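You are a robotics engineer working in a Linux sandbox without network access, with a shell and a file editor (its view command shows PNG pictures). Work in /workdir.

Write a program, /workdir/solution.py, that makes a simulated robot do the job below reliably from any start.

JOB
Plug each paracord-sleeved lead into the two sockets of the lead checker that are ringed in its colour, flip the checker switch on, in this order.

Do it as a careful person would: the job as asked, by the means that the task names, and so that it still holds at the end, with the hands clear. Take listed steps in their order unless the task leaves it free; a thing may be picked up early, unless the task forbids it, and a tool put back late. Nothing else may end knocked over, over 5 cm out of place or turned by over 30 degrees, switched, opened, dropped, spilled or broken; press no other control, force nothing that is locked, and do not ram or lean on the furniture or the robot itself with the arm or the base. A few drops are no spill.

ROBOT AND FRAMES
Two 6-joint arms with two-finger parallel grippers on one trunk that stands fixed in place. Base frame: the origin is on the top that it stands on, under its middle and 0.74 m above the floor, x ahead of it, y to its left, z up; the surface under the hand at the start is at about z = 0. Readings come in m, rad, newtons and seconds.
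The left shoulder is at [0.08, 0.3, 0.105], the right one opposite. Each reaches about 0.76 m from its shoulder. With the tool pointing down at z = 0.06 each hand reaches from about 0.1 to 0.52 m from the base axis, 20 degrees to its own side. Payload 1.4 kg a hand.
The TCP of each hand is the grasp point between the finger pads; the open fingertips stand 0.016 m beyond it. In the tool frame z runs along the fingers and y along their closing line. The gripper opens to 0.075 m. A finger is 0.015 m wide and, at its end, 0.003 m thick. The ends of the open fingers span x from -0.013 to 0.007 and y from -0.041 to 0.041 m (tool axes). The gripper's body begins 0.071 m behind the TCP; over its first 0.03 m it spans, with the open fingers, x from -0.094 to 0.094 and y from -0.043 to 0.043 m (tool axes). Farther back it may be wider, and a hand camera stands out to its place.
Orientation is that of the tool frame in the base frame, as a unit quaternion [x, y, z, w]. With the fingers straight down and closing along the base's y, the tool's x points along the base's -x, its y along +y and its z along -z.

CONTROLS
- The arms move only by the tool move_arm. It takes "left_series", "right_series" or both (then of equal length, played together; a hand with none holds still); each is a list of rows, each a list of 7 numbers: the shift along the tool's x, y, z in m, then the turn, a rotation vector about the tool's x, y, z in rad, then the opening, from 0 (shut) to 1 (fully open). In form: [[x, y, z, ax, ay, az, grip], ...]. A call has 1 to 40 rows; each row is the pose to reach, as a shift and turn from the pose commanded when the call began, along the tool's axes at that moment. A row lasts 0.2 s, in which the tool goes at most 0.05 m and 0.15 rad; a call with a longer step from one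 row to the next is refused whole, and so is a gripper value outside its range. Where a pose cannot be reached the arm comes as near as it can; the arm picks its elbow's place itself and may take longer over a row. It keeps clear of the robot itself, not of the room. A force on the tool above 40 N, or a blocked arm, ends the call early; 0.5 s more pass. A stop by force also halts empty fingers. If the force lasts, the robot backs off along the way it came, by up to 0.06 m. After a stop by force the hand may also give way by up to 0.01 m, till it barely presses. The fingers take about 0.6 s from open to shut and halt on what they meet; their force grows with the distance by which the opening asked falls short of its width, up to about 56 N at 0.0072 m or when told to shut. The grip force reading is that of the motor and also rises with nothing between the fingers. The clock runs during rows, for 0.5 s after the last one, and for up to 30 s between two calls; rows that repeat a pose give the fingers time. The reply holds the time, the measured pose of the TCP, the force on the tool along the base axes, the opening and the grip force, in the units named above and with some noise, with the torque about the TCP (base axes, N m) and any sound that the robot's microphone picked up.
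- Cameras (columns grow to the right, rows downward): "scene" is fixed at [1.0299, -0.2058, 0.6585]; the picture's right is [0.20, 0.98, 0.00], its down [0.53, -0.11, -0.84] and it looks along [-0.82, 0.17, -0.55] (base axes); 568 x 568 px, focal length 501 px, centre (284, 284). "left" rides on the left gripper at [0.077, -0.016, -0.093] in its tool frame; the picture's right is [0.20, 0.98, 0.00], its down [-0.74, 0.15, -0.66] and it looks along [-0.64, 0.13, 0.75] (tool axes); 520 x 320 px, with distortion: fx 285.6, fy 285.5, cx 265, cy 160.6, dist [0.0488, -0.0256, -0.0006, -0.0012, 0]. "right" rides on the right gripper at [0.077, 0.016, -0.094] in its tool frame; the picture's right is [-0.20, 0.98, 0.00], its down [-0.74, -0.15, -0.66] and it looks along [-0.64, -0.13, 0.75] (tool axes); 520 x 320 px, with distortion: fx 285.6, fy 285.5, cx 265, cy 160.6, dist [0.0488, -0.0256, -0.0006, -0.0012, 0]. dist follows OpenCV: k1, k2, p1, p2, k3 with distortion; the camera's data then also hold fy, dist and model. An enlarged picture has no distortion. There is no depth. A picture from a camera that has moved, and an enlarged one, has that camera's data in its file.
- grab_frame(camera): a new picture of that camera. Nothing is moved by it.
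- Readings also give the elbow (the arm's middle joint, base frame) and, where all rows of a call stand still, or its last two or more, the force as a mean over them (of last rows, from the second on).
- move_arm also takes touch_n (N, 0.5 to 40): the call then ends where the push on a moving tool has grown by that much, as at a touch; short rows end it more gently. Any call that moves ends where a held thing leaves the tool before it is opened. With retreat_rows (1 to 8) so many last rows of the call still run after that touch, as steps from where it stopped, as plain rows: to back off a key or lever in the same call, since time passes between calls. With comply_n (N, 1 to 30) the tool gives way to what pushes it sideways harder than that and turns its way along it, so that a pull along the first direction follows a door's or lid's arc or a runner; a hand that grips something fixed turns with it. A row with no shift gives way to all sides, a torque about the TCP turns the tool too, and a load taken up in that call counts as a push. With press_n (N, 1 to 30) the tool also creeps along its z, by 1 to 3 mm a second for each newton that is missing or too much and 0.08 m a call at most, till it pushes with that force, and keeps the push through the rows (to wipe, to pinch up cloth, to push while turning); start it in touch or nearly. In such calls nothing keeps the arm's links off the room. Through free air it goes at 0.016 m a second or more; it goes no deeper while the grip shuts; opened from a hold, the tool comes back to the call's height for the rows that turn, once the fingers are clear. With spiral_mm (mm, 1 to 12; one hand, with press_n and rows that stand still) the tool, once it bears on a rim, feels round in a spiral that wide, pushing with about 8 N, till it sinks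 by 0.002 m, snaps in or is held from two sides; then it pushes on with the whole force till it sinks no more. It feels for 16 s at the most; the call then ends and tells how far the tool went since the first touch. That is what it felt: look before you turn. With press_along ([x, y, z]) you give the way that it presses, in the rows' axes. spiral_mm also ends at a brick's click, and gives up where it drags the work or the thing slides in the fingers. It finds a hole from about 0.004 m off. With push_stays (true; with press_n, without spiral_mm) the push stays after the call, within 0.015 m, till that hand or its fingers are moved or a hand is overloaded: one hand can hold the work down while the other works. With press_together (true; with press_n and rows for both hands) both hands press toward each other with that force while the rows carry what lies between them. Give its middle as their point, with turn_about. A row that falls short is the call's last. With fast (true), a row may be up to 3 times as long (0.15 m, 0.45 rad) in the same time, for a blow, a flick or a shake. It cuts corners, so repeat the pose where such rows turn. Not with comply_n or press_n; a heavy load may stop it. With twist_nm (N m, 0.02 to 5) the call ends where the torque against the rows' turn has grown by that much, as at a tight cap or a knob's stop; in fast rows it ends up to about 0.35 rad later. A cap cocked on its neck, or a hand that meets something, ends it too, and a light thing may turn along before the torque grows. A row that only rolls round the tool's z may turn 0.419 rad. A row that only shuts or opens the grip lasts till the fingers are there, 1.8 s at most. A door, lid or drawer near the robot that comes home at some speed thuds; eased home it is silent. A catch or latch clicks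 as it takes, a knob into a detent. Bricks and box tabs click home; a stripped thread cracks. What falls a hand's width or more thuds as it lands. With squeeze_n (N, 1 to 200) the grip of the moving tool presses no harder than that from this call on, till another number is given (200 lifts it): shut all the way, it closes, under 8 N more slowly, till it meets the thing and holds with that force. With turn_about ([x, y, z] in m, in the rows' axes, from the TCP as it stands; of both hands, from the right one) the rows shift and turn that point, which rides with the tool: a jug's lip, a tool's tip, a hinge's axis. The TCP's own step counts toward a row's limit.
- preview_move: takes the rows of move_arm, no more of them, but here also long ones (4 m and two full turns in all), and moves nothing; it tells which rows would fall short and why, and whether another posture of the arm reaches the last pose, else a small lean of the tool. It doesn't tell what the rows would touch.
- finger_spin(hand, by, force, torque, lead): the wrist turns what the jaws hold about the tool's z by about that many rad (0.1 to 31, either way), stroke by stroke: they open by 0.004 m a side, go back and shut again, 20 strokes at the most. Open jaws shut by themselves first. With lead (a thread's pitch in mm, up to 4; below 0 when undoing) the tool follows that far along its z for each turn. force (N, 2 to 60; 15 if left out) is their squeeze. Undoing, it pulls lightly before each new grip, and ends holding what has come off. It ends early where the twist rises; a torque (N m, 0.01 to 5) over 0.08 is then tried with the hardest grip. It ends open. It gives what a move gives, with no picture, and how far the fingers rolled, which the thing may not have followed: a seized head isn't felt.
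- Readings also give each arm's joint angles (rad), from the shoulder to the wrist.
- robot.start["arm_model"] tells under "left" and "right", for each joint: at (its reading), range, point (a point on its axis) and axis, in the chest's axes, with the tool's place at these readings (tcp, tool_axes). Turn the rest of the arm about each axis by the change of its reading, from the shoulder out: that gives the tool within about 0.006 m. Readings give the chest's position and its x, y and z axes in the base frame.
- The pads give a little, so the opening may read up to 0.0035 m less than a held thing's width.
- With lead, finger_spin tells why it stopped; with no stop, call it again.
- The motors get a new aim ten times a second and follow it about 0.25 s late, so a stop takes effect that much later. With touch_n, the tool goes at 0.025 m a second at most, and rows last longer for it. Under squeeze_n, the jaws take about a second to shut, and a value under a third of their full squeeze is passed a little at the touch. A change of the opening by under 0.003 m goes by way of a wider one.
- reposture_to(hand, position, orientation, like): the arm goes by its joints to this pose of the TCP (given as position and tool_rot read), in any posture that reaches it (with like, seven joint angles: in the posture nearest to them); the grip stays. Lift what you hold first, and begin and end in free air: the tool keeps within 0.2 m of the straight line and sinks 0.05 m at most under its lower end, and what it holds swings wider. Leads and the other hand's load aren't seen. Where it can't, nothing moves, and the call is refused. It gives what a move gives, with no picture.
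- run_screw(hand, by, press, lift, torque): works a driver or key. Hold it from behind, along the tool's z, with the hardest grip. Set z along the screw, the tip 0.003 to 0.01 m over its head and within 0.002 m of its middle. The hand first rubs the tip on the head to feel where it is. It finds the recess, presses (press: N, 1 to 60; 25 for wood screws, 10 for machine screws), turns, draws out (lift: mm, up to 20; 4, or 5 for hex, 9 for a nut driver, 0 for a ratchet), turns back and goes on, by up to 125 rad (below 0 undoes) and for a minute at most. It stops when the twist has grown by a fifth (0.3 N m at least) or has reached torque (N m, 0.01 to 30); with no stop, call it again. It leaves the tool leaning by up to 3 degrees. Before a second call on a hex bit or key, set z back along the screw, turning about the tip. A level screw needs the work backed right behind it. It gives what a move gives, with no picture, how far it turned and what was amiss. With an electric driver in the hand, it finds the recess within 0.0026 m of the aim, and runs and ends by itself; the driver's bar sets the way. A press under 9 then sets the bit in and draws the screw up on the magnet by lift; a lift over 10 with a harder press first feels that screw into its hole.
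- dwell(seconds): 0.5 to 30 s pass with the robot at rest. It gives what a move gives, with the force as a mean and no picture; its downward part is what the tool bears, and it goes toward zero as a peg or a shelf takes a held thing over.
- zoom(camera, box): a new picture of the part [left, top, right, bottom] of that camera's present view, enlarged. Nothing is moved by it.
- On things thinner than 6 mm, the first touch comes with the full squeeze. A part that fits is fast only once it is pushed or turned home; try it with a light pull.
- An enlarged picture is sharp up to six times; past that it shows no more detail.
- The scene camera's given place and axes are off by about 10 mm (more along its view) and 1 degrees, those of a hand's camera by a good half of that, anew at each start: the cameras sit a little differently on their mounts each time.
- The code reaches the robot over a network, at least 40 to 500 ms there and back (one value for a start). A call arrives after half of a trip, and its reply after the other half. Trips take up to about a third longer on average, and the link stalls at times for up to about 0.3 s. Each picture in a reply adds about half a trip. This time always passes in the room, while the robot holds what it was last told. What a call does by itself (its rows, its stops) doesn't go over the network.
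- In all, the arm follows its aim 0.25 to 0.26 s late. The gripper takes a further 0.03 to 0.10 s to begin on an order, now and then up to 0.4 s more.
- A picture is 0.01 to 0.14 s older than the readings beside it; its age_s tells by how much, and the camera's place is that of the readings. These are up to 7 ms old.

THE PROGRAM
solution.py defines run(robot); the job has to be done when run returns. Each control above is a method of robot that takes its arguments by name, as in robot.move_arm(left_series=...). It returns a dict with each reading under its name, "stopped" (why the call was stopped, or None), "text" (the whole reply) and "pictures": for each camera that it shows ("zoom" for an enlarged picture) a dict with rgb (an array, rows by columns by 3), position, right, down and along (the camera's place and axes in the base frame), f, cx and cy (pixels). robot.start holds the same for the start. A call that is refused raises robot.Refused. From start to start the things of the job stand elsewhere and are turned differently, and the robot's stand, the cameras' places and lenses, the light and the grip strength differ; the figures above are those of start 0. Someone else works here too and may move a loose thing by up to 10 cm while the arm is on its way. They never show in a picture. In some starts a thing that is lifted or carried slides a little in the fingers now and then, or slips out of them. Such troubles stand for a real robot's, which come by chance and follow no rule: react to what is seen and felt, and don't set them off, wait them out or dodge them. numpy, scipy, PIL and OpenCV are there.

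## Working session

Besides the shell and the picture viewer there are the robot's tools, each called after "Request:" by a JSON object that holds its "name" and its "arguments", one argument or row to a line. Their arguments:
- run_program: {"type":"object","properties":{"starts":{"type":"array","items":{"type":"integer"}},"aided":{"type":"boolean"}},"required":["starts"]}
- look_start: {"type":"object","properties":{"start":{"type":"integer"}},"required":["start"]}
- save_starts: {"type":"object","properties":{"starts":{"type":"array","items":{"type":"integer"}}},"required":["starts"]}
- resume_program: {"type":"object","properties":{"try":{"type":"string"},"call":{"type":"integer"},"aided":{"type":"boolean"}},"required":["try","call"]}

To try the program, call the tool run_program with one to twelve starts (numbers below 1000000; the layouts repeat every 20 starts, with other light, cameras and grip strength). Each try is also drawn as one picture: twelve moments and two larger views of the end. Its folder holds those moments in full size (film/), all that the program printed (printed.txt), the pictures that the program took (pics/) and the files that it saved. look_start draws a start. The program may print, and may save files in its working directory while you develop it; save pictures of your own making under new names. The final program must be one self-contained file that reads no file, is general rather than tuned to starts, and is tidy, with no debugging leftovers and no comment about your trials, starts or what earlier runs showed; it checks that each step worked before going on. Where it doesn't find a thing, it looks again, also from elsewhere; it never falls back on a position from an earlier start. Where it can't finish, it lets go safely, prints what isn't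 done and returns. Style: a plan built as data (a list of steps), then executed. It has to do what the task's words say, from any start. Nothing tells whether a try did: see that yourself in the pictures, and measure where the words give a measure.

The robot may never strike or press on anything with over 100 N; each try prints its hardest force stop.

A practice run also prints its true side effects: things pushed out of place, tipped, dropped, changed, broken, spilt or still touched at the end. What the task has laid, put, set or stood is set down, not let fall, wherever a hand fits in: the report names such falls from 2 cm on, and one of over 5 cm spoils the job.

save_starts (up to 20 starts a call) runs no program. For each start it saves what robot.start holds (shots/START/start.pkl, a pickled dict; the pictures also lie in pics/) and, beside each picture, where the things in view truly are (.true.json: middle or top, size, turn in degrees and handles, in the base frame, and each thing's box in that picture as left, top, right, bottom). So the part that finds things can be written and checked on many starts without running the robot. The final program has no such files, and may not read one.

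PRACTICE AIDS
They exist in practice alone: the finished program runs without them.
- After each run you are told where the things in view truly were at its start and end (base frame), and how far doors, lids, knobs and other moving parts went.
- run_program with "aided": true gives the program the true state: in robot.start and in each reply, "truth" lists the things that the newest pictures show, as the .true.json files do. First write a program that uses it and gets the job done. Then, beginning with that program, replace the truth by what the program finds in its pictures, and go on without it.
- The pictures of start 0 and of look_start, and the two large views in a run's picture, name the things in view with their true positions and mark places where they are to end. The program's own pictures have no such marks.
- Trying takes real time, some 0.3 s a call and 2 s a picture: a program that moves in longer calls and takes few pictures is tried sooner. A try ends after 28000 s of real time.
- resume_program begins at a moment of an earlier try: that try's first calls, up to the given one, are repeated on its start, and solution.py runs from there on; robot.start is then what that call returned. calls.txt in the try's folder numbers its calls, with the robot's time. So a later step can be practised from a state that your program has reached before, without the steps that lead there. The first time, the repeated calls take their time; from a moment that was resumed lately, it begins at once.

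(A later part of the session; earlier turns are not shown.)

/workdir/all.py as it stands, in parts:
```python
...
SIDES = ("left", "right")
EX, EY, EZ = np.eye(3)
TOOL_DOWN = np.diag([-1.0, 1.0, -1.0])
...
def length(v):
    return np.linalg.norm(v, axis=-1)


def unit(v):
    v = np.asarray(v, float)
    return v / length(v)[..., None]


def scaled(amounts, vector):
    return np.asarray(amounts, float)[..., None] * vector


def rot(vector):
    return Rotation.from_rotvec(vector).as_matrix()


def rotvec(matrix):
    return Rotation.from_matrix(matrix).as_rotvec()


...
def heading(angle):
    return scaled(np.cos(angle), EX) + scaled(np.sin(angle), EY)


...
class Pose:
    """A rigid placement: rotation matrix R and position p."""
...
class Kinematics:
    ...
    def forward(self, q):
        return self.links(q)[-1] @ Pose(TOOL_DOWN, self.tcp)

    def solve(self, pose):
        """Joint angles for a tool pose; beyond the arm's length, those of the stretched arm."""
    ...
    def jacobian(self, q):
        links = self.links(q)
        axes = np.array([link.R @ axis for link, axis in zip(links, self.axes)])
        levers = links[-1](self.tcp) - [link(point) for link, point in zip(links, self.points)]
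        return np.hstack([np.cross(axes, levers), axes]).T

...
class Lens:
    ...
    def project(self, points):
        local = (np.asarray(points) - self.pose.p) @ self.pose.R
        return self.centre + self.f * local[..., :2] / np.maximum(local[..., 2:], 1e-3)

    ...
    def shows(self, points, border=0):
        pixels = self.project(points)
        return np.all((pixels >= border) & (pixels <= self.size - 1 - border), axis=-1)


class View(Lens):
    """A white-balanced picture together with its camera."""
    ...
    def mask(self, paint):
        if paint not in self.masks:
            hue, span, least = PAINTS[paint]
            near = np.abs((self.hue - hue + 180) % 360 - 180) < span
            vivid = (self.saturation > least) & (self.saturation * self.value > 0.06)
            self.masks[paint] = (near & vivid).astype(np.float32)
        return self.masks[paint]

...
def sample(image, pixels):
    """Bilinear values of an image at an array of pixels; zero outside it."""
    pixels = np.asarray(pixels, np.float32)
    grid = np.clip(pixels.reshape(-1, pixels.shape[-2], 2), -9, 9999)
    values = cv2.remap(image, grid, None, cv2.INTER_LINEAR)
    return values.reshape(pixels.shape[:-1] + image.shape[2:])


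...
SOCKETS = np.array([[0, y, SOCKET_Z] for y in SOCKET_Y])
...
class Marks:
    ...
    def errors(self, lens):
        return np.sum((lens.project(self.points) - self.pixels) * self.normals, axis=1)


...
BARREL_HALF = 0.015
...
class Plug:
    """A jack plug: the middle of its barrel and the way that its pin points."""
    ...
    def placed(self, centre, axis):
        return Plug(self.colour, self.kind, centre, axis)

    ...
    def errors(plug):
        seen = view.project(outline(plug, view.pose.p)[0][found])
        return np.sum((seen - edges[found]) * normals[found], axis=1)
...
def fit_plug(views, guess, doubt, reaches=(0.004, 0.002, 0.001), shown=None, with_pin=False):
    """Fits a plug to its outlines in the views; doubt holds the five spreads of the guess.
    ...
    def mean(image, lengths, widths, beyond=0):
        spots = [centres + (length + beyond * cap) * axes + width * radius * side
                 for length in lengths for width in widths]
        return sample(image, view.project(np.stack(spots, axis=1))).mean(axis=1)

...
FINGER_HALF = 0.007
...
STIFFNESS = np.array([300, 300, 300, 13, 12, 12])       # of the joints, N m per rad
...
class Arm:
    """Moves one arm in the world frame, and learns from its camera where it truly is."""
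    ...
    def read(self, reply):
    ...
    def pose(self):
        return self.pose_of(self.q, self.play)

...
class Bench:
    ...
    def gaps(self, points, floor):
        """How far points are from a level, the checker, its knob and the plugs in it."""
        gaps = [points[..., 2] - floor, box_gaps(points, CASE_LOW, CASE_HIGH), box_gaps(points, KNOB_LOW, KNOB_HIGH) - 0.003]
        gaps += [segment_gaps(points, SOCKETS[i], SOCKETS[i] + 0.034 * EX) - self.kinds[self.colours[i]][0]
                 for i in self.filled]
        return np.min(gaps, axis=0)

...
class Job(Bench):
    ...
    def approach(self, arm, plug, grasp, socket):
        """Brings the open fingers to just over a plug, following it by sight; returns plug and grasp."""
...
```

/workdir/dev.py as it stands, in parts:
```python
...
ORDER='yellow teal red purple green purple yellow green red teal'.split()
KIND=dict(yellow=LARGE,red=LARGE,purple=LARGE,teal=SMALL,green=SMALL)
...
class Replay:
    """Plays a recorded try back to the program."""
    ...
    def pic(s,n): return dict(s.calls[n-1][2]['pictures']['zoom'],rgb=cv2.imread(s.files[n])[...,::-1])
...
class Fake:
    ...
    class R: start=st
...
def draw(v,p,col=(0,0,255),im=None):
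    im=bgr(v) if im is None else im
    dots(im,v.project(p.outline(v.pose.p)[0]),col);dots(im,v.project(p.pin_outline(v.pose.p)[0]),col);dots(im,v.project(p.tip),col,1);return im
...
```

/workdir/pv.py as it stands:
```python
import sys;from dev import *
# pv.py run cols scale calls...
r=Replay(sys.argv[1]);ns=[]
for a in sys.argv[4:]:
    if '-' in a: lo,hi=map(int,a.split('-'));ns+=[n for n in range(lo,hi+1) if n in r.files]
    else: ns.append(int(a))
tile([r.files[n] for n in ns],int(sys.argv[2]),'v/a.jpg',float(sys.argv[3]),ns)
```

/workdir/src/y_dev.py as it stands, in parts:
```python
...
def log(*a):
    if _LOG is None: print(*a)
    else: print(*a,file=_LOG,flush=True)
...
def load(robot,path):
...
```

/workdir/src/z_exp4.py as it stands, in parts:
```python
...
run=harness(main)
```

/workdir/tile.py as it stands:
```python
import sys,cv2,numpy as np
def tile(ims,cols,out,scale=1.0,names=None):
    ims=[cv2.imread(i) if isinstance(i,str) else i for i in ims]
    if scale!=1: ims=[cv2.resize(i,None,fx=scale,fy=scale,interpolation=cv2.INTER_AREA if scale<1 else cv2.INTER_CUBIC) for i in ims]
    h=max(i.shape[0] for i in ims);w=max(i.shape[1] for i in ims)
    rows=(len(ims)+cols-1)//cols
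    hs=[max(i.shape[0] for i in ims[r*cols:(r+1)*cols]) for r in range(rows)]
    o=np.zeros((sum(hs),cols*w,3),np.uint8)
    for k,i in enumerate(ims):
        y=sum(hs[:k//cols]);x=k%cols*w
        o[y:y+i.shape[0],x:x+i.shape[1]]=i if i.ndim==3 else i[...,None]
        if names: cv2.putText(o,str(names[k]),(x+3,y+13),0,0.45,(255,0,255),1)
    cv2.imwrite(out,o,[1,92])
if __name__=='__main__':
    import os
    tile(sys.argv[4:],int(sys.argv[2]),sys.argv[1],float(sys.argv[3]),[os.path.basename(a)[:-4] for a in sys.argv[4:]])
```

View /workdir/v/a.jpg

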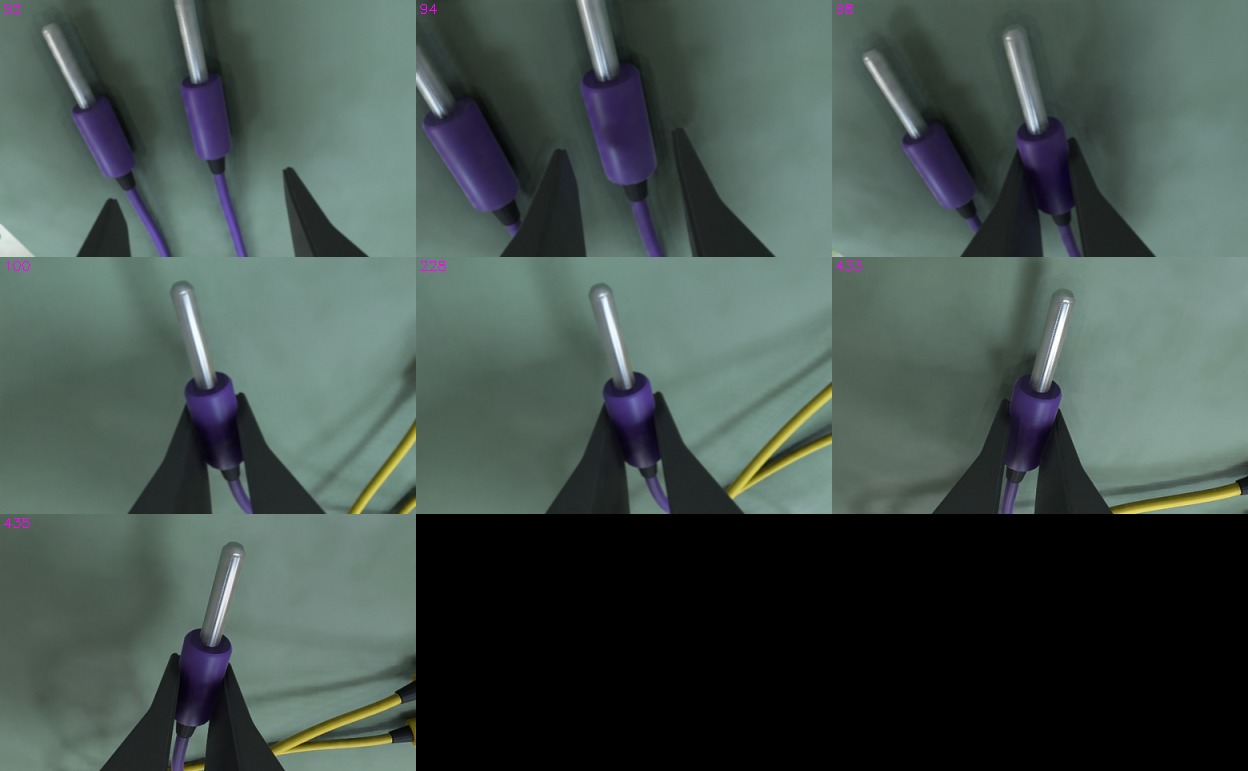

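```bash
cd /workdir; cat >> dev.py <<'E'
def chain(run):
    """joint readings and commanded aims of every move"""
    r=Replay(run);b,_=load(r,r.dir+'/state_cal.pkl');arms=[Arm(r,s) for s in SIDES];out=[]
    for a,c in zip(arms,b.arms): a.errors=c.errors;a.origin=c.origin;a.cmd=a.kin.forward(a.q)
    for i,(n,k,rep) in enumerate(r.calls,1):
        for a in arms:
            if f'{a.side}_series' in k and not isinstance(rep,str):
                row=np.array(k[f'{a.side}_series'][-1],float);a.cmd=a.cmd@Pose(rot(row[3:6]),row[:3]);a.read(rep)
                if rep['stopped']: a.cmd=a.kin.forward(a.q)
                a.aim=a.kin.solve(a.cmd)
                import copy;x=copy.copy(a);x.i=i;x.rep=rep;out.append(x)
    return out
E
cat > t19.py <<'E'
from dev import *
for run,lo,hi in(('010_start3',101,120),('010_start3',437,450),('010_start0',104,118)):
  for a in chain(run):
    if lo<=a.i<=hi:
        J=a.kin.jacobian(a.q+a.errors[6:12]);w=np.linalg.solve(J.T,(a.aim-a.q)*STIFFNESS)
        print(a.i,a.side[0],'dq',((a.aim-a.q)*1000).round(0),'p',(a.pose.p*1000).round(1),'r',(rotvec(a.pose.R@TOOL_DOWN)*1000).round(0),'F',w[:3].round(1),'T',w[3:].round(2),'ft',a.rep[a.side+'_ft_force'],a.rep[a.side+'_ft_torque'])
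  print(a.q)
E
python3 t19.py; python3 pv.py 010_start3 3 0.75 727-735 737-739 750-756 >/dev/null; python3 - <<'E'
from dev import *
r=Replay('010_start3');r2=Replay('010_start2')
print([n for n in r.files if n>726],[n for n in r2.files if 280<n<295 or 457<n<470])
E
```

```text
101 r dq [  1.  -4.   1.  -2.  -0. -10.] p [53.1 30.  41.7] r [ -5.  12. -61.] F [-5.3 -4.1  0.3] T [ 1.04 -1.26 -0.35] ft [1.6, 0.7, -0.3] [-0.04, 0.02, -0.01]
102 r dq [ 2. -2. -3. 46. 32. -1.] p [38.9 29.6 41.9] r [ -7.  30. -66.] F [2.3 4.2 4.9] T [-1.14  1.04  0.23] ft [0.8, 0.7, -2.6] [0.01, -0.12, -0.01]
103 r dq [ 5.  0. -2. 51. 24. -7.] p [34.8 30.  41.7] r [  7.  21. -64.] F [1.1 7.5 4.4] T [-1.9   0.93  0.34] ft [6.7, 0.4, 1.7] [0.05, 0.08, 0.05]
104 r dq [  6.  -3.   7.  46.  30. -14.] p [33.8 30.5 42.4] r [  6.  10. -57.] F [-13.6  -8.3  -3.3] T [ 2.01 -2.18 -0.66] ft [6.3, 1.2, 2.1] [0.02, 0.05, 0.05]
105 r dq [ 7.  0.  4. 69. 49. -9.] p [32.7 30.2 42.4] r [  5.   8. -62.] F [-7.9 -0.8 -0.5] T [ 0.17 -0.53 -0.17] ft [7.0, 0.9, 1.7] [0.02, 0.05, 0.06]
106 r dq [  7.  -0.   7.  94.  69. -10.] p [31.8 30.5 42.4] r [  5.  10. -60.] F [-10.6  -3.2  -0.9] T [ 0.68 -0.74 -0.31] ft [7.8, -0.8, 0.1] [0.04, -0.06, 0.1]
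107 r dq [  8.   3.   2. 123.  86.  -9.] p [30.  30.3 42.2] r [  6.  15. -59.] F [-3.2  5.8  3.3] T [-1.62  1.26  0.21] ft [7.9, 0.0, -0.9] [0.01, -0.14, 0.11]
108 r dq [  8.  -0.   5. 143. 102.  -6.] p [26.4 30.4 42.1] r [  4.  28. -60.] F [-8.7 -0.3  2.3] T [-0.22  0.31 -0.09] ft [11.3, 2.4, 1.4] [-0.02, -0.07, 0.07]
109 r dq [ 10.   1.   6. 149. 104. -11.] p [24.7 30.6 42.3] r [  8.  25. -56.] F [-9.8  1.   2. ] T [-0.5   0.21 -0.08] ft [13.1, 2.3, 0.9] [0.02, -0.04, 0.23]
110 r dq [ 13.   2.   6. 179. 125. -15.] p [23.9 30.9 42.4] r [ 12.  22. -53.] F [-9.3  4.6  3.1] T [-1.39  0.86  0.08] ft [11.1, -0.8, -0.7] [0.1, -0.24, 0.22]
111 r dq [ 13.   6.   2. 215. 151. -16.] p [23.1 31.  42.5] r [ 14.  21. -49.] F [-1.9 13.2  6.6] T [-3.63  2.98  0.6 ] ft [17.8, 3.3, 3.3] [0.03, -0.1, 0.2]
112 r dq [ 13.   5.   6. 249. 181. -13.] p [22.2 31.  42.6] r [ 11.  26. -49.] F [-6.4  8.4  5.6] T [-2.56  2.52  0.37] ft [17.9, 1.2, 0.8] [0.03, -0.2, 0.17]
113 r dq [ 15.   4.  10. 285. 211. -13.] p [21.7 31.4 42.8] r [ 10.  29. -47.] F [-13.1   2.4   3.8] T [-1.18  1.68  0.02] ft [20.2, 1.1, -0.9] [0.07, -0.33, 0.2]
114 r dq [ -2.   2.  -5.   2.  -5. -14.] p [30.1 30.3 42.2] r [  3.  12. -53.] F [8.3 7.7 3.8] T [-1.96  1.7   0.27] ft [-3.9, -0.6, -4.1] [0.0, -0.25, 0.16]
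115 r dq [ -4.   5. -10.   1.  -7. -11.] p [30.6 30.1 42.2] r [  3.  13. -54.] F [17.6 15.6  7. ] T [-3.95  3.65  0.76] ft [-3.8, 0.8, -4.0] [-0.01, -0.22, 0.19]
116 r dq [ -6.   1.  -6. -21. -21. -12.] p [31.3 30.3 42. ] r [ -0.  12. -52.] F [11.2  6.1  3.8] T [-1.64  1.88  0.21] ft [-3.4, 2.6, -1.8] [-0.01, -0.18, 0.22]
117 r dq [ -6.  -4.  -1. -48. -39. -14.] p [32.1 30.2 41.7] r [ -2.  14. -53.] F [ 0.8 -5.1 -0.2] T [ 1.17 -0.78 -0.43] ft [-6.9, 0.3, -3.0] [0.01, -0.22, 0.17]
118 r dq [ -7.   1.  -9. -69. -62. -16.] p [32.5 30.2 41.7] r [  2.  10. -53.] F [13.7  8.5  4.1] T [-2.09  1.66  0.29] ft [-5.3, 1.5, -0.2] [0.01, -0.03, 0.2]
119 r dq [  -8.   -8.    3. -105.  -79.  -20.] p [33.6 30.4 41.9] r [ -3.   9. -49.] F [ -7.2 -16.1  -5.3] T [ 3.98 -3.38 -1.1 ] ft [-10.2, -1.8, -3.1] [0.04, -0.11, 0.19]
120 r dq [ -1.   7.  -5. -11. -11. -14.] p [67.8 39.6 41.5] r [  37. -149.  -68.] F [11.7 12.8  2.3] T [-3.12  2.64  0.13] ft [-0.8, -1.4, -0.7] [0.03, 0.05, 0.02]
[ 0.29  0.02  0.22 -0.43  0.33 -0.45]
437 l dq [ -1.  -3.  -3.  37. -15.  -5.] p [35.7 32.8 43.8] r [-0. 20.  7.] F [ 1.7 -3.1  5.1] T [ 0.94  0.65 -0.23] ft [0.4, -0.1, -3.5] [0.01, -0.13, 0.05]
438 l dq [ -5.  -1.   1.  35. -17.   4.] p [32.3 32.  44.9] r [ -8. -13.   3.] F [-4.7 -0.5  1. ] T [ 0.14 -0.51  0.04] ft [4.4, -1.3, 3.0] [-0.01, 0.12, 0.02]
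439 l dq [ -8.  -7.  11.  28. -17.  11.] p [32.  31.8 45.1] r [ -8. -17.  -0.] F [-22.4  16.1  -6.3] T [-4.06 -4.38  0.86] ft [5.4, 0.0, 2.1] [-0.05, 0.14, -0.02]
440 l dq [ -7.   2.  -0.  51. -31.  10.] p [30.1 32.2 45.3] r [-11. -19.  -2.] F [-2.  -6.5  2.1] T [ 1.56  0.47 -0.15] ft [3.9, -1.8, 0.5] [0.02, 0.02, 0.04]
441 l dq [ -5.  -0.   1.  65. -46.   1.] p [26.  32.  44.8] r [ -6. -10.   3.] F [-2.5 -2.9  2.6] T [ 0.81  0.46 -0.11] ft [6.1, -1.7, 0.8] [0.0, 0.0, 0.01]
442 l dq [ -8.  -4.   8.  61. -47.   5.] p [24.6 31.7 44.9] r [ -6. -14.   2.] F [-15.6   9.4  -2.8] T [-2.32 -2.36  0.49] ft [7.3, 0.7, 1.6] [-0.02, 0.11, -0.02]
443 l dq [-10.   0.   5.  84. -67.   5.] p [24.2 31.9 45.4] r [ -9. -20.   3.] F [-10.3   0.4  -0.6] T [-0.13 -0.69  0.09] ft [8.7, -1.8, 1.8] [0.01, 0.1, 0.01]
444 l dq [ -8.   2.   4. 109. -93.   4.] p [23.5 31.8 45.2] r [ -7. -21.   1.] F [-6.5 -2.3  1.3] T [ 0.64  0.51 -0.05] ft [9.4, 1.1, 1.5] [0.01, 0.02, -0.03]
445 l dq [ -11.    2.    5.  137. -115.    2.] p [22.8 31.8 45.2] r [ -7. -17.   2.] F [-7.9 -3.6  1.9] T [ 0.97  0.7  -0.14] ft [10.6, 1.6, 0.5] [-0.02, 0.01, -0.02]
446 l dq [ -11.    0.    8.  159. -137.   -0.] p [21.  31.6 45.2] r [ -6. -10.   3.] F [-12.3   2.    0.8] T [-0.33  0.07  0.09] ft [13.1, 0.7, -0.1] [-0.02, -0.04, -0.05]
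447 l dq [  -9.   -2.    4.  170. -136.   -4.] p [11.9 31.9 44.5] r [-4. 24.  2.] F [-8.4  0.2  5.1] T [ 0.34  0.77 -0.06] ft [10.9, -1.4, -4.6] [-0.02, -0.28, 0.08]
448 l dq [-0. -1. -2.  5.  4. -0.] p [16.8 32.  44.6] r [ -4. -19.   5.] F [ 1.2 -1.7  2. ] T [ 0.48  0.22 -0.08] ft [1.2, -0.1, -0.4] [0.01, 0.0, 0.03]
449 l dq [  2.  -2.  -3. -45.  43.  -1.] p [18.7 32.6 44.3] r [  1. -28.   6.] F [ 2.7 -0.9  1.3] T [ 0.16 -0.26 -0.05] ft [-3.2, -1.6, 2.1] [0.04, 0.15, 0.04]
450 l dq [ 2. -1. -1.  3.  1. -2.] p [16.6 32.1 44.7] r [ -1. -21.   4.] F [2.1 0.1 1.3] T [ 0.09  0.36 -0.02] ft [0.5, -0.3, -1.0] [-0.04, 0.03, 0.01]
[ 0.29  0.02  0.22 -0.43  0.33 -0.45]
104 r dq [  3.   0.   1.  -3.  -4. -10.] p [55.2 30.4 44.5] r [  1. -41.   1.] F [-2.9  0.9 -1. ] T [-0.07 -0.58 -0.09] ft [0.4, 0.6, -0.6] [-0.03, 0.0, 0.01]
105 r dq [-2.  1. -1. 38. 20.  5.] p [37.  31.4 44.4] r [ -1. -10.  -4.] F [4.3 2.5 2.8] T [-0.87  1.33  0.18] ft [2.9, 0.8, -0.7] [0.0, -0.02, -0.05]
106 r dq [ 5. -1.  4. 36. 23. -7.] p [34.5 31.7 45.7] r [  4. -39.  -1.] F [-8.9 -3.4 -1.7] T [ 0.88 -1.33 -0.23] ft [5.4, 0.6, 2.1] [-0.02, 0.08, 0.01]
107 r dq [ 6.  1.  2. 39. 25. -9.] p [34.  31.8 46. ] r [  7. -48.  -1.] F [-4.   3.  -0.1] T [-0.65 -0.13  0.  ] ft [5.2, 1.1, 2.4] [-0.01, 0.16, 0.01]
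108 r dq [ 5.  5. -0. 64. 45. -8.] p [32.3 31.7 46.1] r [  6. -47.   1.] F [1.9 8.6 2.3] T [-2.13  1.58  0.24] ft [5.2, 1.7, 0.0] [0.04, 0.02, 0.04]
109 r dq [ 7.  3. -1. 83. 58. -4.] p [28.6 31.1 45.6] r [  4. -33.  -2.] F [1.  9.1 3.9] T [-2.28  1.62  0.34] ft [7.0, 2.2, -1.6] [0.0, -0.03, -0.03]
110 r dq [ 11.  -1.   6.  82.  59. -10.] p [28.  31.3 45.7] r [  5. -35.  -0.] F [-13.4  -2.3  -1.3] T [ 0.65 -1.47 -0.23] ft [6.9, 2.1, -1.5] [0.01, -0.01, 0.0]
111 r dq [  8.   1.   6. 106.  83.  -9.] p [27.  31.8 46. ] r [  4. -41.   3.] F [-8.7 -0.  -0.2] T [-0.05 -0.08 -0.11] ft [10.2, -0.8, -0.2] [0.03, 0.05, 0.03]
112 r dq [  8.   2.   7. 133. 107.  -6.] p [26.  32.  46.1] r [  2. -40.   3.] F [-8.3 -0.4 -0.1] T [-0.06  0.43 -0.09] ft [12.7, 0.8, 0.6] [-0.02, 0.06, -0.03]
113 r dq [ 10.   6.   0. 166. 127.  -6.] p [24.2 31.2 45.7] r [  3. -34.   2.] F [ 0.7 13.2  5.9] T [-3.41  2.95  0.49] ft [13.3, 0.2, 0.4] [0.0, 0.02, 0.07]
114 r dq [ 12.   1.   8. 190. 152.  -3.] p [22.8 31.3 45.6] r [  0. -28.  -0.] F [-12.8  -0.6   1.7] T [-0.07  0.36 -0.06] ft [14.7, -0.7, -1.9] [0.03, -0.08, 0.06]
115 r dq [ 12.   1.  -0. 208. 149.   1.] p [14.  30.8 44.5] r [ 2. 10. -2.] F [-2.6 10.4  9.8] T [-2.94  2.51  0.58] ft [13.3, 2.5, -2.1] [-0.02, -0.29, -0.01]
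116 r dq [  3.  -8.   5.  -9. -14.  -4.] p [19.9 31.8 44.8] r [  1. -27.  -4.] F [-13.3 -12.2  -2.9] T [ 3.01 -3.16 -0.58] ft [-0.1, -0.2, -1.7] [0.03, -0.01, -0.01]
117 r dq [ -3.  -2.  -1. -53. -43.  -2.] p [21.1 31.8 45.2] r [ -1. -50.  -5.] F [ 0.7 -2.8 -1. ] T [ 0.76 -0.77 -0.13] ft [-2.7, 0.8, -0.8] [-0.02, 0.23, 0.01]
118 r dq [ 0. -0. -2.  3. -2. -3.] p [19.4 31.7 44.9] r [  1. -44.  -3.] F [2.1 2.7 2.1] T [-0.69  0.44  0.07] ft [1.8, 1.3, 0.1] [0.0, 0.13, 0.01]
[-0.36 -0.47  0.32 -0.31  0.02  0.04]
[727, 728, 729, 730, 731, 732, 733, 734, 736, 738, 739, 741, 742, 743, 744, 745, 746, 747, 748, 750, 752, 756] [281, 282, 283, 284, 285, 286, 287, 289, 291, 458, 459, 460, 461, 462, 463, 464, 465, 467, 468]
```

```bash
cd /workdir; python3 - <<'E'
from dev import *
r=Replay('010_start3');r2=Replay('010_start2')
fs=[r.files[n] for n in (728,736,738,750,752,756)]+[r2.files[n] for n in (289,291,467,468,460)]
print([cv2.imread(f).shape for f in fs])
tile([f for f in fs if cv2.imread(f).shape[0]<400],3,'v/a.jpg',0.8)
tile([f for f in fs if cv2.imread(f).shape[0]>400],2,'v/b.jpg',1)
E
```

```text
[(568, 568, 3), (321, 520, 3), (321, 520, 3), (321, 520, 3), (321, 520, 3), (321, 520, 3), (321, 520, 3), (321, 520, 3), (321, 520, 3), (321, 520, 3), (568, 568, 3)]
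```

View /workdir/v/a.jpg

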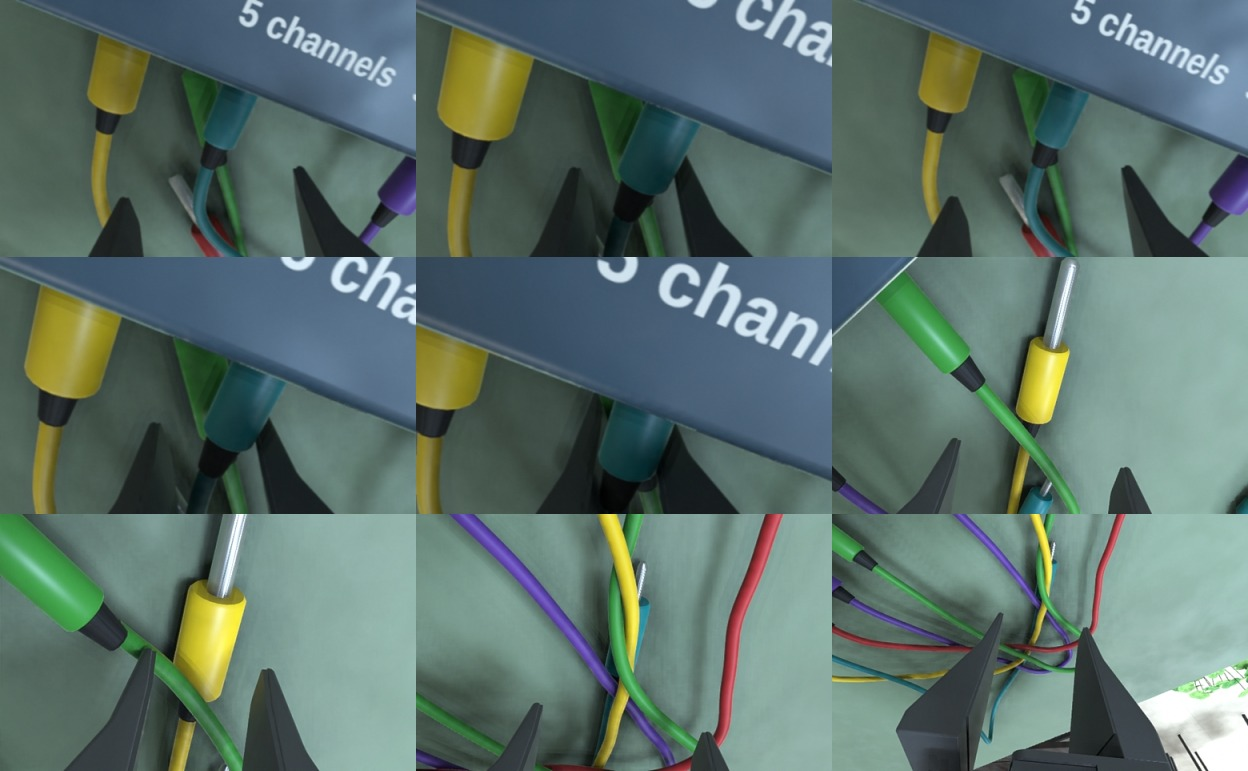

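View /workdir/v/b.jpg

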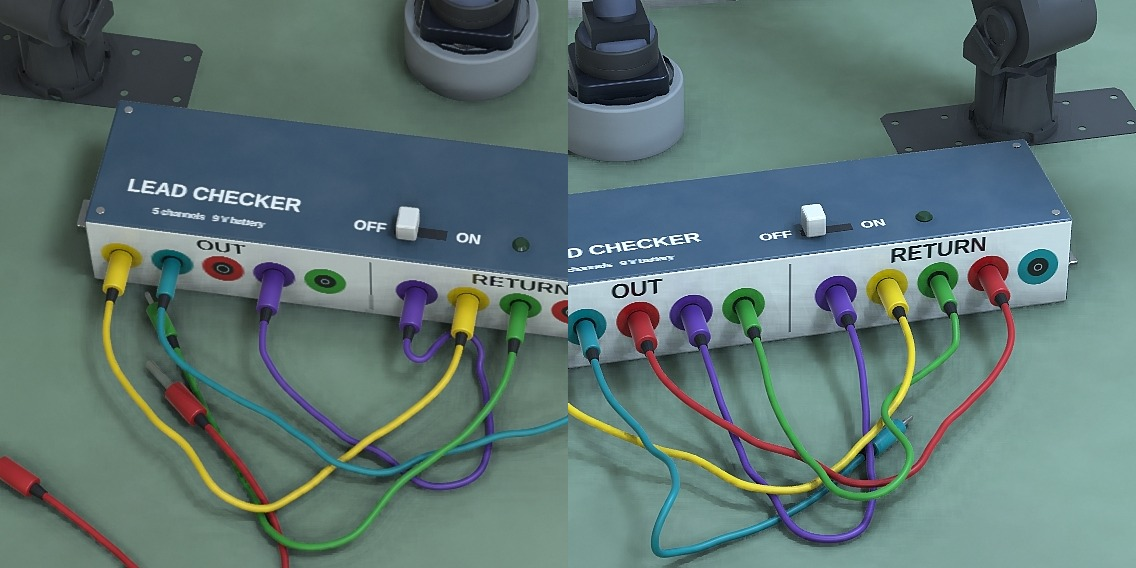

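```bash
cd /workdir; cat >> dev.py <<'E'
def parse_plugs(s):
    o=[]
    for c,v,y,u,sc in re.findall(r'<(\w+) c\[([^\]]*)\] yaw (\S+) up (\S+) s(\S+?)>',s):
        y,u=np.radians([float(y),float(u)]);p=Plug(c,KIND[c],np.array(v.split(),float)/1000,heading(y)*np.cos(u)+np.sin(u)*EZ);p.score=float(sc);o.append(p)
    return o
def holds(run):
    r=Replay(run);b,_=load(r,r.dir+'/state_cal.pkl');first=True
    for l in open(r.dir+'/log.txt'):
        if ' approach(' in l: first=True
        m=re.match(r'\d+-(\d+) t\d+ check_hold\((.)\).* w (\S+)',l)
        if m:
            a=b.arms['LR'.index(m[2])];v=View(r.pic(int(m[1])),a.gain);v.pose=a.camera
            yield int(m[1]),a,v,parse_plugs(l)[-1],float(m[3])/1000,first;first=False
E
cat > t20.py <<'E'
from dev import *
ims=[]
for run in('010_start0','010_start2','010_start3'):
  for n,a,v,p,w,first in holds(run):
    def shown(points):
        sights = v.pose.p - points
        behind = FINGER_HALF + 0.001 - points[:, 0]
        leaving = points[:, 1] + sights[:, 1] * behind / sights[:, 0]
        return (behind < 0) | (np.maximum(np.abs(points[:, 1]), np.abs(leaving)) < w / 2 - 0.0005)
    if first: g=p.placed(p.centre*[1,0,1],p.axis*[1,0,1])
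    f=fit_plug([v],g,np.array([0.002, 0.0005, 0.0003, 0.003, 0.02]),shown=shown,with_pin=False)
    if first: print(f'\n{run[-1]} {n} {a.side[0]} {p.colour:6}',(f.centre*1000).round(1),'yaw %.1f s%.2f (old %.1f)'%(np.degrees(f.yaw),f.score,np.degrees(p.yaw)),end='');f0=f
    else: print(' | d',((f.tip-f0.tip)*1000).round(1),'s%.2f'%f.score,end='')
    if abs(p.yaw)>0.034 and len(ims)<12 and n not in(240,259,228,323): 
        im=draw(v,f);im=draw(v,p,(0,255,255),im);ims.append(cv2.resize(im[:,160:360],None,fx=1.6,fy=1.6))
cv2.imwrite('v/a.jpg',np.vstack([np.hstack(ims[i:i+4]) for i in(0,4)]))
E
python3 t20.py
```

```text
0 101 r purple [3.2 0.1 9.9] yaw -0.0 s0.78 (old 0.1) | d [-0.1 -0.1 -0. ] s0.76
0 138 r purple [ 2.5 -0.   9.8] yaw -0.0 s0.80 (old 0.1) | d [-0.1 -0.1 -0. ] s0.72
0 185 r green  [ 1.1 -0.2 11.7] yaw -0.0 s0.83 (old -2.3) | d [-0.1  0.1  0.1] s0.75
0 219 r green  [-0.5 -0.1 12.4] yaw -0.0 s0.74 (old -0.1) | d [-0.1 -0.  -0.1] s0.74 | d [-0.1  0.   0.1] s0.80 | d [-0.1  0.   0.1] s0.80
0 297 l green  [ 2.3 -0.2 11.1] yaw 0.0 s0.79 (old 0.4) | d [-0.1 -0.   0.3] s0.71
0 352 l yellow [ 0.2 -0.3  9.4] yaw 0.1 s0.77 (old 0.2) | d [-0.1  0.  -0.1] s0.69
0 390 l yellow [-0.  -0.1 10.1] yaw 0.1 s0.78 (old -1.0) | d [-0.2  0.  -0.7] s0.61
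0 434 l teal   [-0.2 -0.2 11.1] yaw 0.0 s0.76 (old 0.1) | d [-0.   0.  -0.1] s0.70
0 467 l teal   [ 1.1 -0.2 11.7] yaw 0.0 s0.80 (old -2.0) | d [-0.   0.1 -0.2] s0.69
0 509 r red    [-0.1  0.1 11.3] yaw -0.0 s0.67 (old 0.3) | d [-0.  -0.  -0.1] s0.64
0 547 r red    [ 0.  -0.1 10. ] yaw -0.1 s0.78 (old -0.7) | d [-0.2 -0.1  0.1] s0.68
2 101 r purple [ 1.5 -0.3 11.4] yaw -0.0 s0.78 (old 0.5) | d [-0.1 -0.1 -0.2] s0.65
2 137 l purple [ 1.9 -0.   9.2] yaw -0.0 s0.66 (old -0.4) | d [-0.1 -0.   0.1] s0.63
2 183 r green  [ 0.8 -0.2 12.1] yaw -0.0 s0.68 (old 0.0) | d [-0.   0.  -0.1] s0.71
2 216 r green  [ 0.7 -0.2 12.1] yaw -0.0 s0.71 (old 0.0) | d [-0.  -0.  -0.1] s0.74
2 257 l yellow [ 0.8  0.  10.7] yaw 0.0 s0.72 (old -0.3) | d [-0.  -0.  -0.1] s0.64
2 312 l yellow [-2.8  0.  12.6] yaw 0.0 s0.72 (old 0.2) | d [-0.1  0.  -0.6] s0.59
2 358 r red    [ 0.5 -0.3 10.3] yaw -0.0 s0.66 (old 0.4) | d [-0.1  0.1 -0. ] s0.63
2 395 r red    [ 1.2 -0.2 12.2] yaw 0.0 s0.65 (old 0.1) | d [-0.1  0.  -0. ] s0.57
2 438 l teal   [ 0.8  0.  13. ] yaw -0.0 s0.65 (old -0.6) | d [ 0.   0.1 -0.2] s0.64
3 98 r purple [ 0.2 -0.2 10.4] yaw -0.1 s0.78 (old -0.2) | d [-0.1 -0.1 -0.1] s0.59 | d [-0.3 -0.1 -0.6] s0.64 | d [-0.4 -0.  -0.6] s0.64
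3 433 l purple [ 1.3 -0.1 10.7] yaw 0.0 s0.66 (old -2.0) | d [-0.  0.  0.] s0.61
3 470 r purple [ 2.7  0.2 10.6] yaw -0.1 s0.80 (old 0.7) | d [-0.1 -0.1 -0.5] s0.62
3 519 l yellow [ 1.5 -0.1 11. ] yaw 0.0 s0.79 (old -0.2) | d [-0.1  0.1 -0.2] s0.68
3 556 l yellow [-0.4 -0.2 13.2] yaw -0.0 s0.72 (old -0.4) | d [-0.   0.1 -0.4] s0.43
3 631 l teal   [ 1.7  0.  11.7] yaw 0.0 s0.72 (old 0.3) | d [-0.  0. -0.] s0.72
3 667 l teal   [ 3.5  0.1 12.2] yaw 0.0 s0.83 (old 0.0) | d [ 0.1  0.  -0.3] s0.73
3 709 r green  [ 1.3 -0.1 11.5] yaw -0.1 s0.81 (old -2.3) | d [-0.2  0.1  0.1] s0.68
3 756 r green  [ 1.4  0.  13.8] yaw 0.0 s0.00 (old 0.0)
```

View /workdir/v/a.jpg

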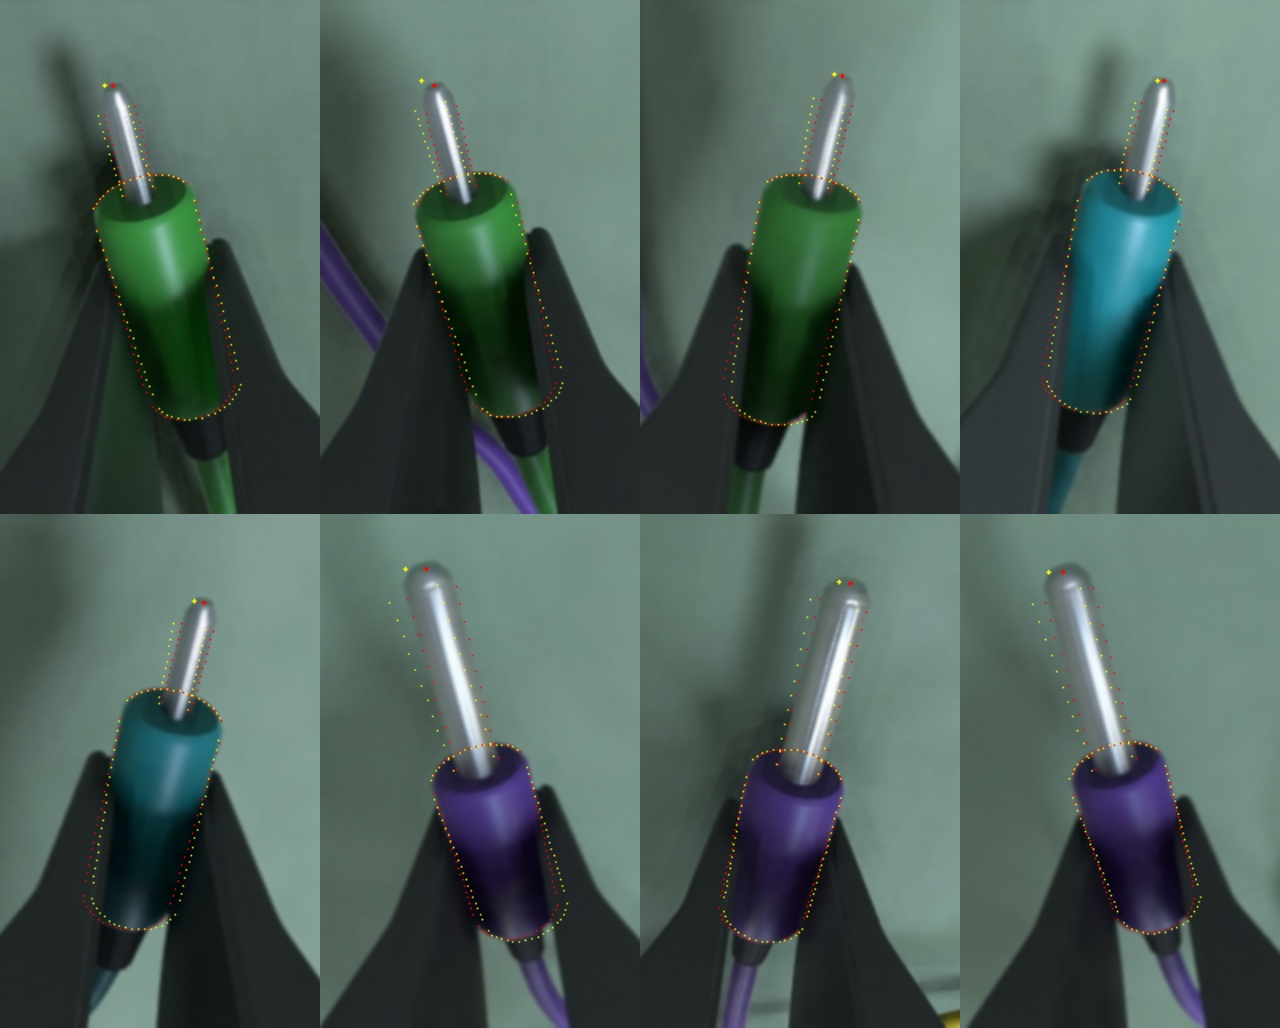

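```bash
cd /workdir; cp -r src old/src3; cat >> dev.py <<'E'
def scene_view(r,b,n):
    v=View(r.pic(n),b.gain);v.pose=b.scene.pose;return v
E
cat > t21.py <<'E'
from dev import *
def profile(view,socket,colour,kind):
    radius=kind[0];gaps=np.arange(-0.004,kind[1],0.0005)
    side=unit(np.cross(EX,view.pose.p-SOCKETS[socket]));down=np.cross(EX,side)
    turns=np.linspace(-1.5,1.5,12)
    rim=scaled(np.sin(turns),side)+scaled(np.cos(turns),down)
    rim=rim[np.abs(turns)>0.5]
    ends=(SOCKETS[socket]+scaled(gaps+2*BARREL_HALF,EX))[:,None]
    def m(pts): return sample(view.mask(colour),view.project(ends+pts)).mean(axis=1)
    body=m(np.vstack([-x*EX+k*radius*side for x in (0.012,0.017,0.022,0.027) for k in(-.6,0,.6)]))
    edge=m(0.9*radius*rim-0.0015*EX)-m(0.9*radius*rim+0.003*EX)
    boot=1-m(scaled([0.002,0.004,0.006],EX))
    s=(body+edge+boot)/3
    best=s>s.max()-0.02
    return gaps[best].mean(),s.max(),body[best].mean(),edge[best].mean(),boot[best].mean()
res={0:[],1:[]}
for run in('010_start0','010_start2','010_start3'):
    r=Replay(run);b,_=load(r,r.dir+'/state_cal.pkl');filled=set()
    for l in open(r.dir+'/log.txt'):
        m=re.match(r'\d+-(\d+) t\d+ seated_gap\((\d)',l)
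        if m:
            filled.add(int(m[2]));n=int(m[1])
            for k in (0,2,3):
              if n+k in r.files:
                v=scene_view(r,b,n+k)
                for s in range(10):
                    if v.shows(SOCKETS[s],12) and v.shows(SOCKETS[s]+0.06*EX,12):
                        res[int(s in filled)].append((k,s,n,int(run[-1]),*profile(v,s,ORDER[s],KIND[ORDER[s]])))
for f in(0,1):
    a=np.array(res[f]);a[:,4]*=1000
    for k in(a[:,0]==0,a[:,0]>0):
        print(f,k.sum());print(np.percentile(a[k,4:],[0,5,50,95,100],axis=0))
a=np.array(res[1]);print(a[np.argsort(a[:,5])[:5]])
E
python3 t21.py
```

```text
0 45
[[-1.5   0.42  0.25  0.    1.  ]
 [-1.5   0.45  0.33  0.    1.  ]
 [ 1.88  0.5   0.49  0.    1.  ]
 [ 2.9   0.55  0.64  0.    1.  ]
 [ 3.    0.55  0.66  0.    1.  ]]
0 168
[[-0.83  0.42  0.25  0.    1.  ]
 [-0.83  0.44  0.26  0.    1.  ]
 [ 1.83  0.5   0.48  0.    1.  ]
 [ 2.5   0.54  0.61  0.    1.  ]
 [ 2.5   0.56  0.65  0.    1.  ]]
1 61
[[-3.75  0.79  1.    0.36  0.92]
 [-3.12  0.81  1.    0.43  0.96]
 [-0.62  0.96  1.    0.86  1.  ]
 [ 0.25  1.    1.    0.99  1.  ]
 [ 0.5   1.    1.    1.    1.  ]]
1 166
[[-3.75  0.78  1.    0.33  0.83]
 [-3.    0.82  1.    0.45  0.93]
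 [-1.25  0.94  1.    0.82  1.  ]
 [-0.25  1.    1.    0.99  1.  ]
 [ 0.    1.    1.    0.99  1.  ]]
[[  2.     1.   531.     0.    -0.     0.78   1.     0.33   1.  ]
 [  3.     7.   414.     2.    -0.     0.79   1.     0.36   1.  ]
 [  0.     1.   570.     0.    -0.     0.79   1.     0.36   1.  ]
 [  3.     9.   531.     0.    -0.     0.8    1.     0.37   1.  ]
 [  3.     7.   457.     2.    -0.     0.8    1.     0.38   1.  ]]
```

```bash
cd /workdir; python3 - <<'E'
s=open('t21.py').read()
s=s.replace("edge=m(0.9*radius*rim-0.0015*EX)-m(0.9*radius*rim+0.003*EX)","edge=m(scaled([0.008,0.009,0.010,0.011],EX))").replace("[0.002,0.004,0.006]","[0.002,0.004,0.005,0.006,0.007]")
open('t21.py','w').write(s)
E
python3 t21.py
```

```text
0 45
[[-1.5   0.42  0.25  0.    1.  ]
 [-1.5   0.45  0.33  0.    1.  ]
 [ 1.88  0.5   0.49  0.    1.  ]
 [ 2.9   0.55  0.64  0.    1.  ]
 [ 3.    0.55  0.66  0.    1.  ]]
0 168
[[-0.83  0.42  0.25  0.    1.  ]
 [-0.83  0.44  0.26  0.    1.  ]
 [ 1.83  0.5   0.48  0.    1.  ]
 [ 2.5   0.54  0.61  0.    1.  ]
 [ 2.5   0.56  0.65  0.    1.  ]]
1 61
[[-2.5   0.99  1.    0.97  0.97]
 [-2.25  0.99  1.    0.98  0.98]
 [-0.75  1.    1.    1.    1.  ]
 [ 0.5   1.    1.    1.    1.  ]
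 [ 1.5   1.    1.    1.    1.  ]]
1 166
[[-2.75  0.97  1.    0.94  0.93]
 [-2.5   0.98  1.    0.96  0.95]
 [-1.25  0.99  1.    0.98  0.97]
 [ 0.    1.    1.    1.    1.  ]
 [ 1.25  1.    1.    1.    1.  ]]
[[  2.     0.   457.     2.    -0.     0.97   1.     0.95   0.95]
 [  2.     0.   414.     2.    -0.     0.97   1.     0.95   0.95]
 [  2.     1.   457.     2.    -0.     0.97   1.     0.96   0.94]
 [  3.     5.   334.     2.    -0.     0.97   1.     0.96   0.96]
 [  3.     5.   379.     2.    -0.     0.97   1.     0.96   0.96]]
```

```bash
cd /workdir; cat > t22.py <<'E'
from dev import *
for run in('010_start0','010_start2','010_start3'):
    F=[];L=[]
    for a in chain(run):
        if (a.pose.p[2]>0.055 or a.pose.p[0]>0.09 and a.pose.p[2]>0.02) and a.i<735:
            F.append(length(np.array(a.rep[a.side+'_ft_force'])));L.append(1000*length(a.cmd.p-a.reading.p))
    print(len(F),np.percentile(F,[50,90,99,100]),np.percentile(L,[50,90,99,100]))
for a in chain('010_start3'):
    if a.i>748: print(a.i,(a.pose.p*1000).round(1),(1000*(a.cmd.p-a.reading.p)).round(1),a.rep[a.side+'_ft_force'])
print(a.rep['text'][:1500])
E
python3 t22.py
```

```text
97 [1.24 2.3  2.96 3.5 ] [1.76 3.23 4.32 4.93]
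102 [1.4  2.82 3.72 4.04] [1.44 2.4  3.3  3.4 ]
80 [1.53 2.79 5.46 7.92] [1.53 3.15 4.81 4.86]
749 [  39.4 -139.    71.9] [ 0.2  0.7 -0. ] [-0.2, 0.0, 0.1]
751 [  41.3 -138.6   34.5] [ 0.4  0.8 -0. ] [-0.7, -0.1, 0.4]
753 [  35.5 -139.8   19.4] [ 0.8 -0.1 -0.7] [0.2, 0.4, 0.8]
754 [  35.9 -136.2   18.2] [ 0.4 -3.9  0.5] [1.4, 1.9, 2.7]
755 [  36.7 -134.9   23.6] [-0.5 -5.1  6.9] [-2.8, -0.4, -7.9]
757 [104.  -97.4  68.9] [ 0. -0.  0.] [-8.0, -6.4, -5.5]
758 [111.9 -84.5  70.9] [ 0. -0.  0.] [-1.8, 0.3, -0.1]
759 [  56.4 -117.3  140. ] [-0. -0. -0.] [-0.2, 7.2, -2.3]
clock: 1186.3
left_position: [0.2558, 0.3698, 0.205]
left_tool_rot: [-0.147, 0.959, 0.036, 0.24]
left_ft_force: [-0.1, 0.8, 0.2]
left_ft_torque: [-0.05, 0.01, -0.02]
left_gripper_width: 0.0197
left_finger_force: 0.0
left_joint angles: [-0.353, -0.468, 0.0, 1.883, 1.237, 1.546, -0.042]
left_elbow: [-0.0367, 0.2678, 0.3422]
right_position: [0.3077, -0.1505, 0.1389]
right_tool_rot: [0.062, 0.981, 0.184, 0.027]
right_ft_force: [-0.2, 7.2, -2.3]
right_ft_torque: [0.03, 0.12, 0.16]
right_gripper_width: 0.0109
right_finger_force: 59.0
right_joint angles: [0.293, 0.021, 0.0, 1.796, 1.14, 1.244, 0.449]
right_elbow: [0.0844, -0.292, 0.3698]
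right joints allow a turn about the tool's z of: [1.571, -2.618]
chest position: [-0.0, -0.0001, 0.1049]
chest axes: [[1.0, 0.0, 0.0], [0.0, 1.0, 0.0], [0.0, 0.0, 1.0]]
stops so far: 3, the hardest at 53 N
stopped in row 7 (right hand): the force on the tool passed its limit at 53 N (the readings are from after the stop); the commanded pose is now the measured one
```

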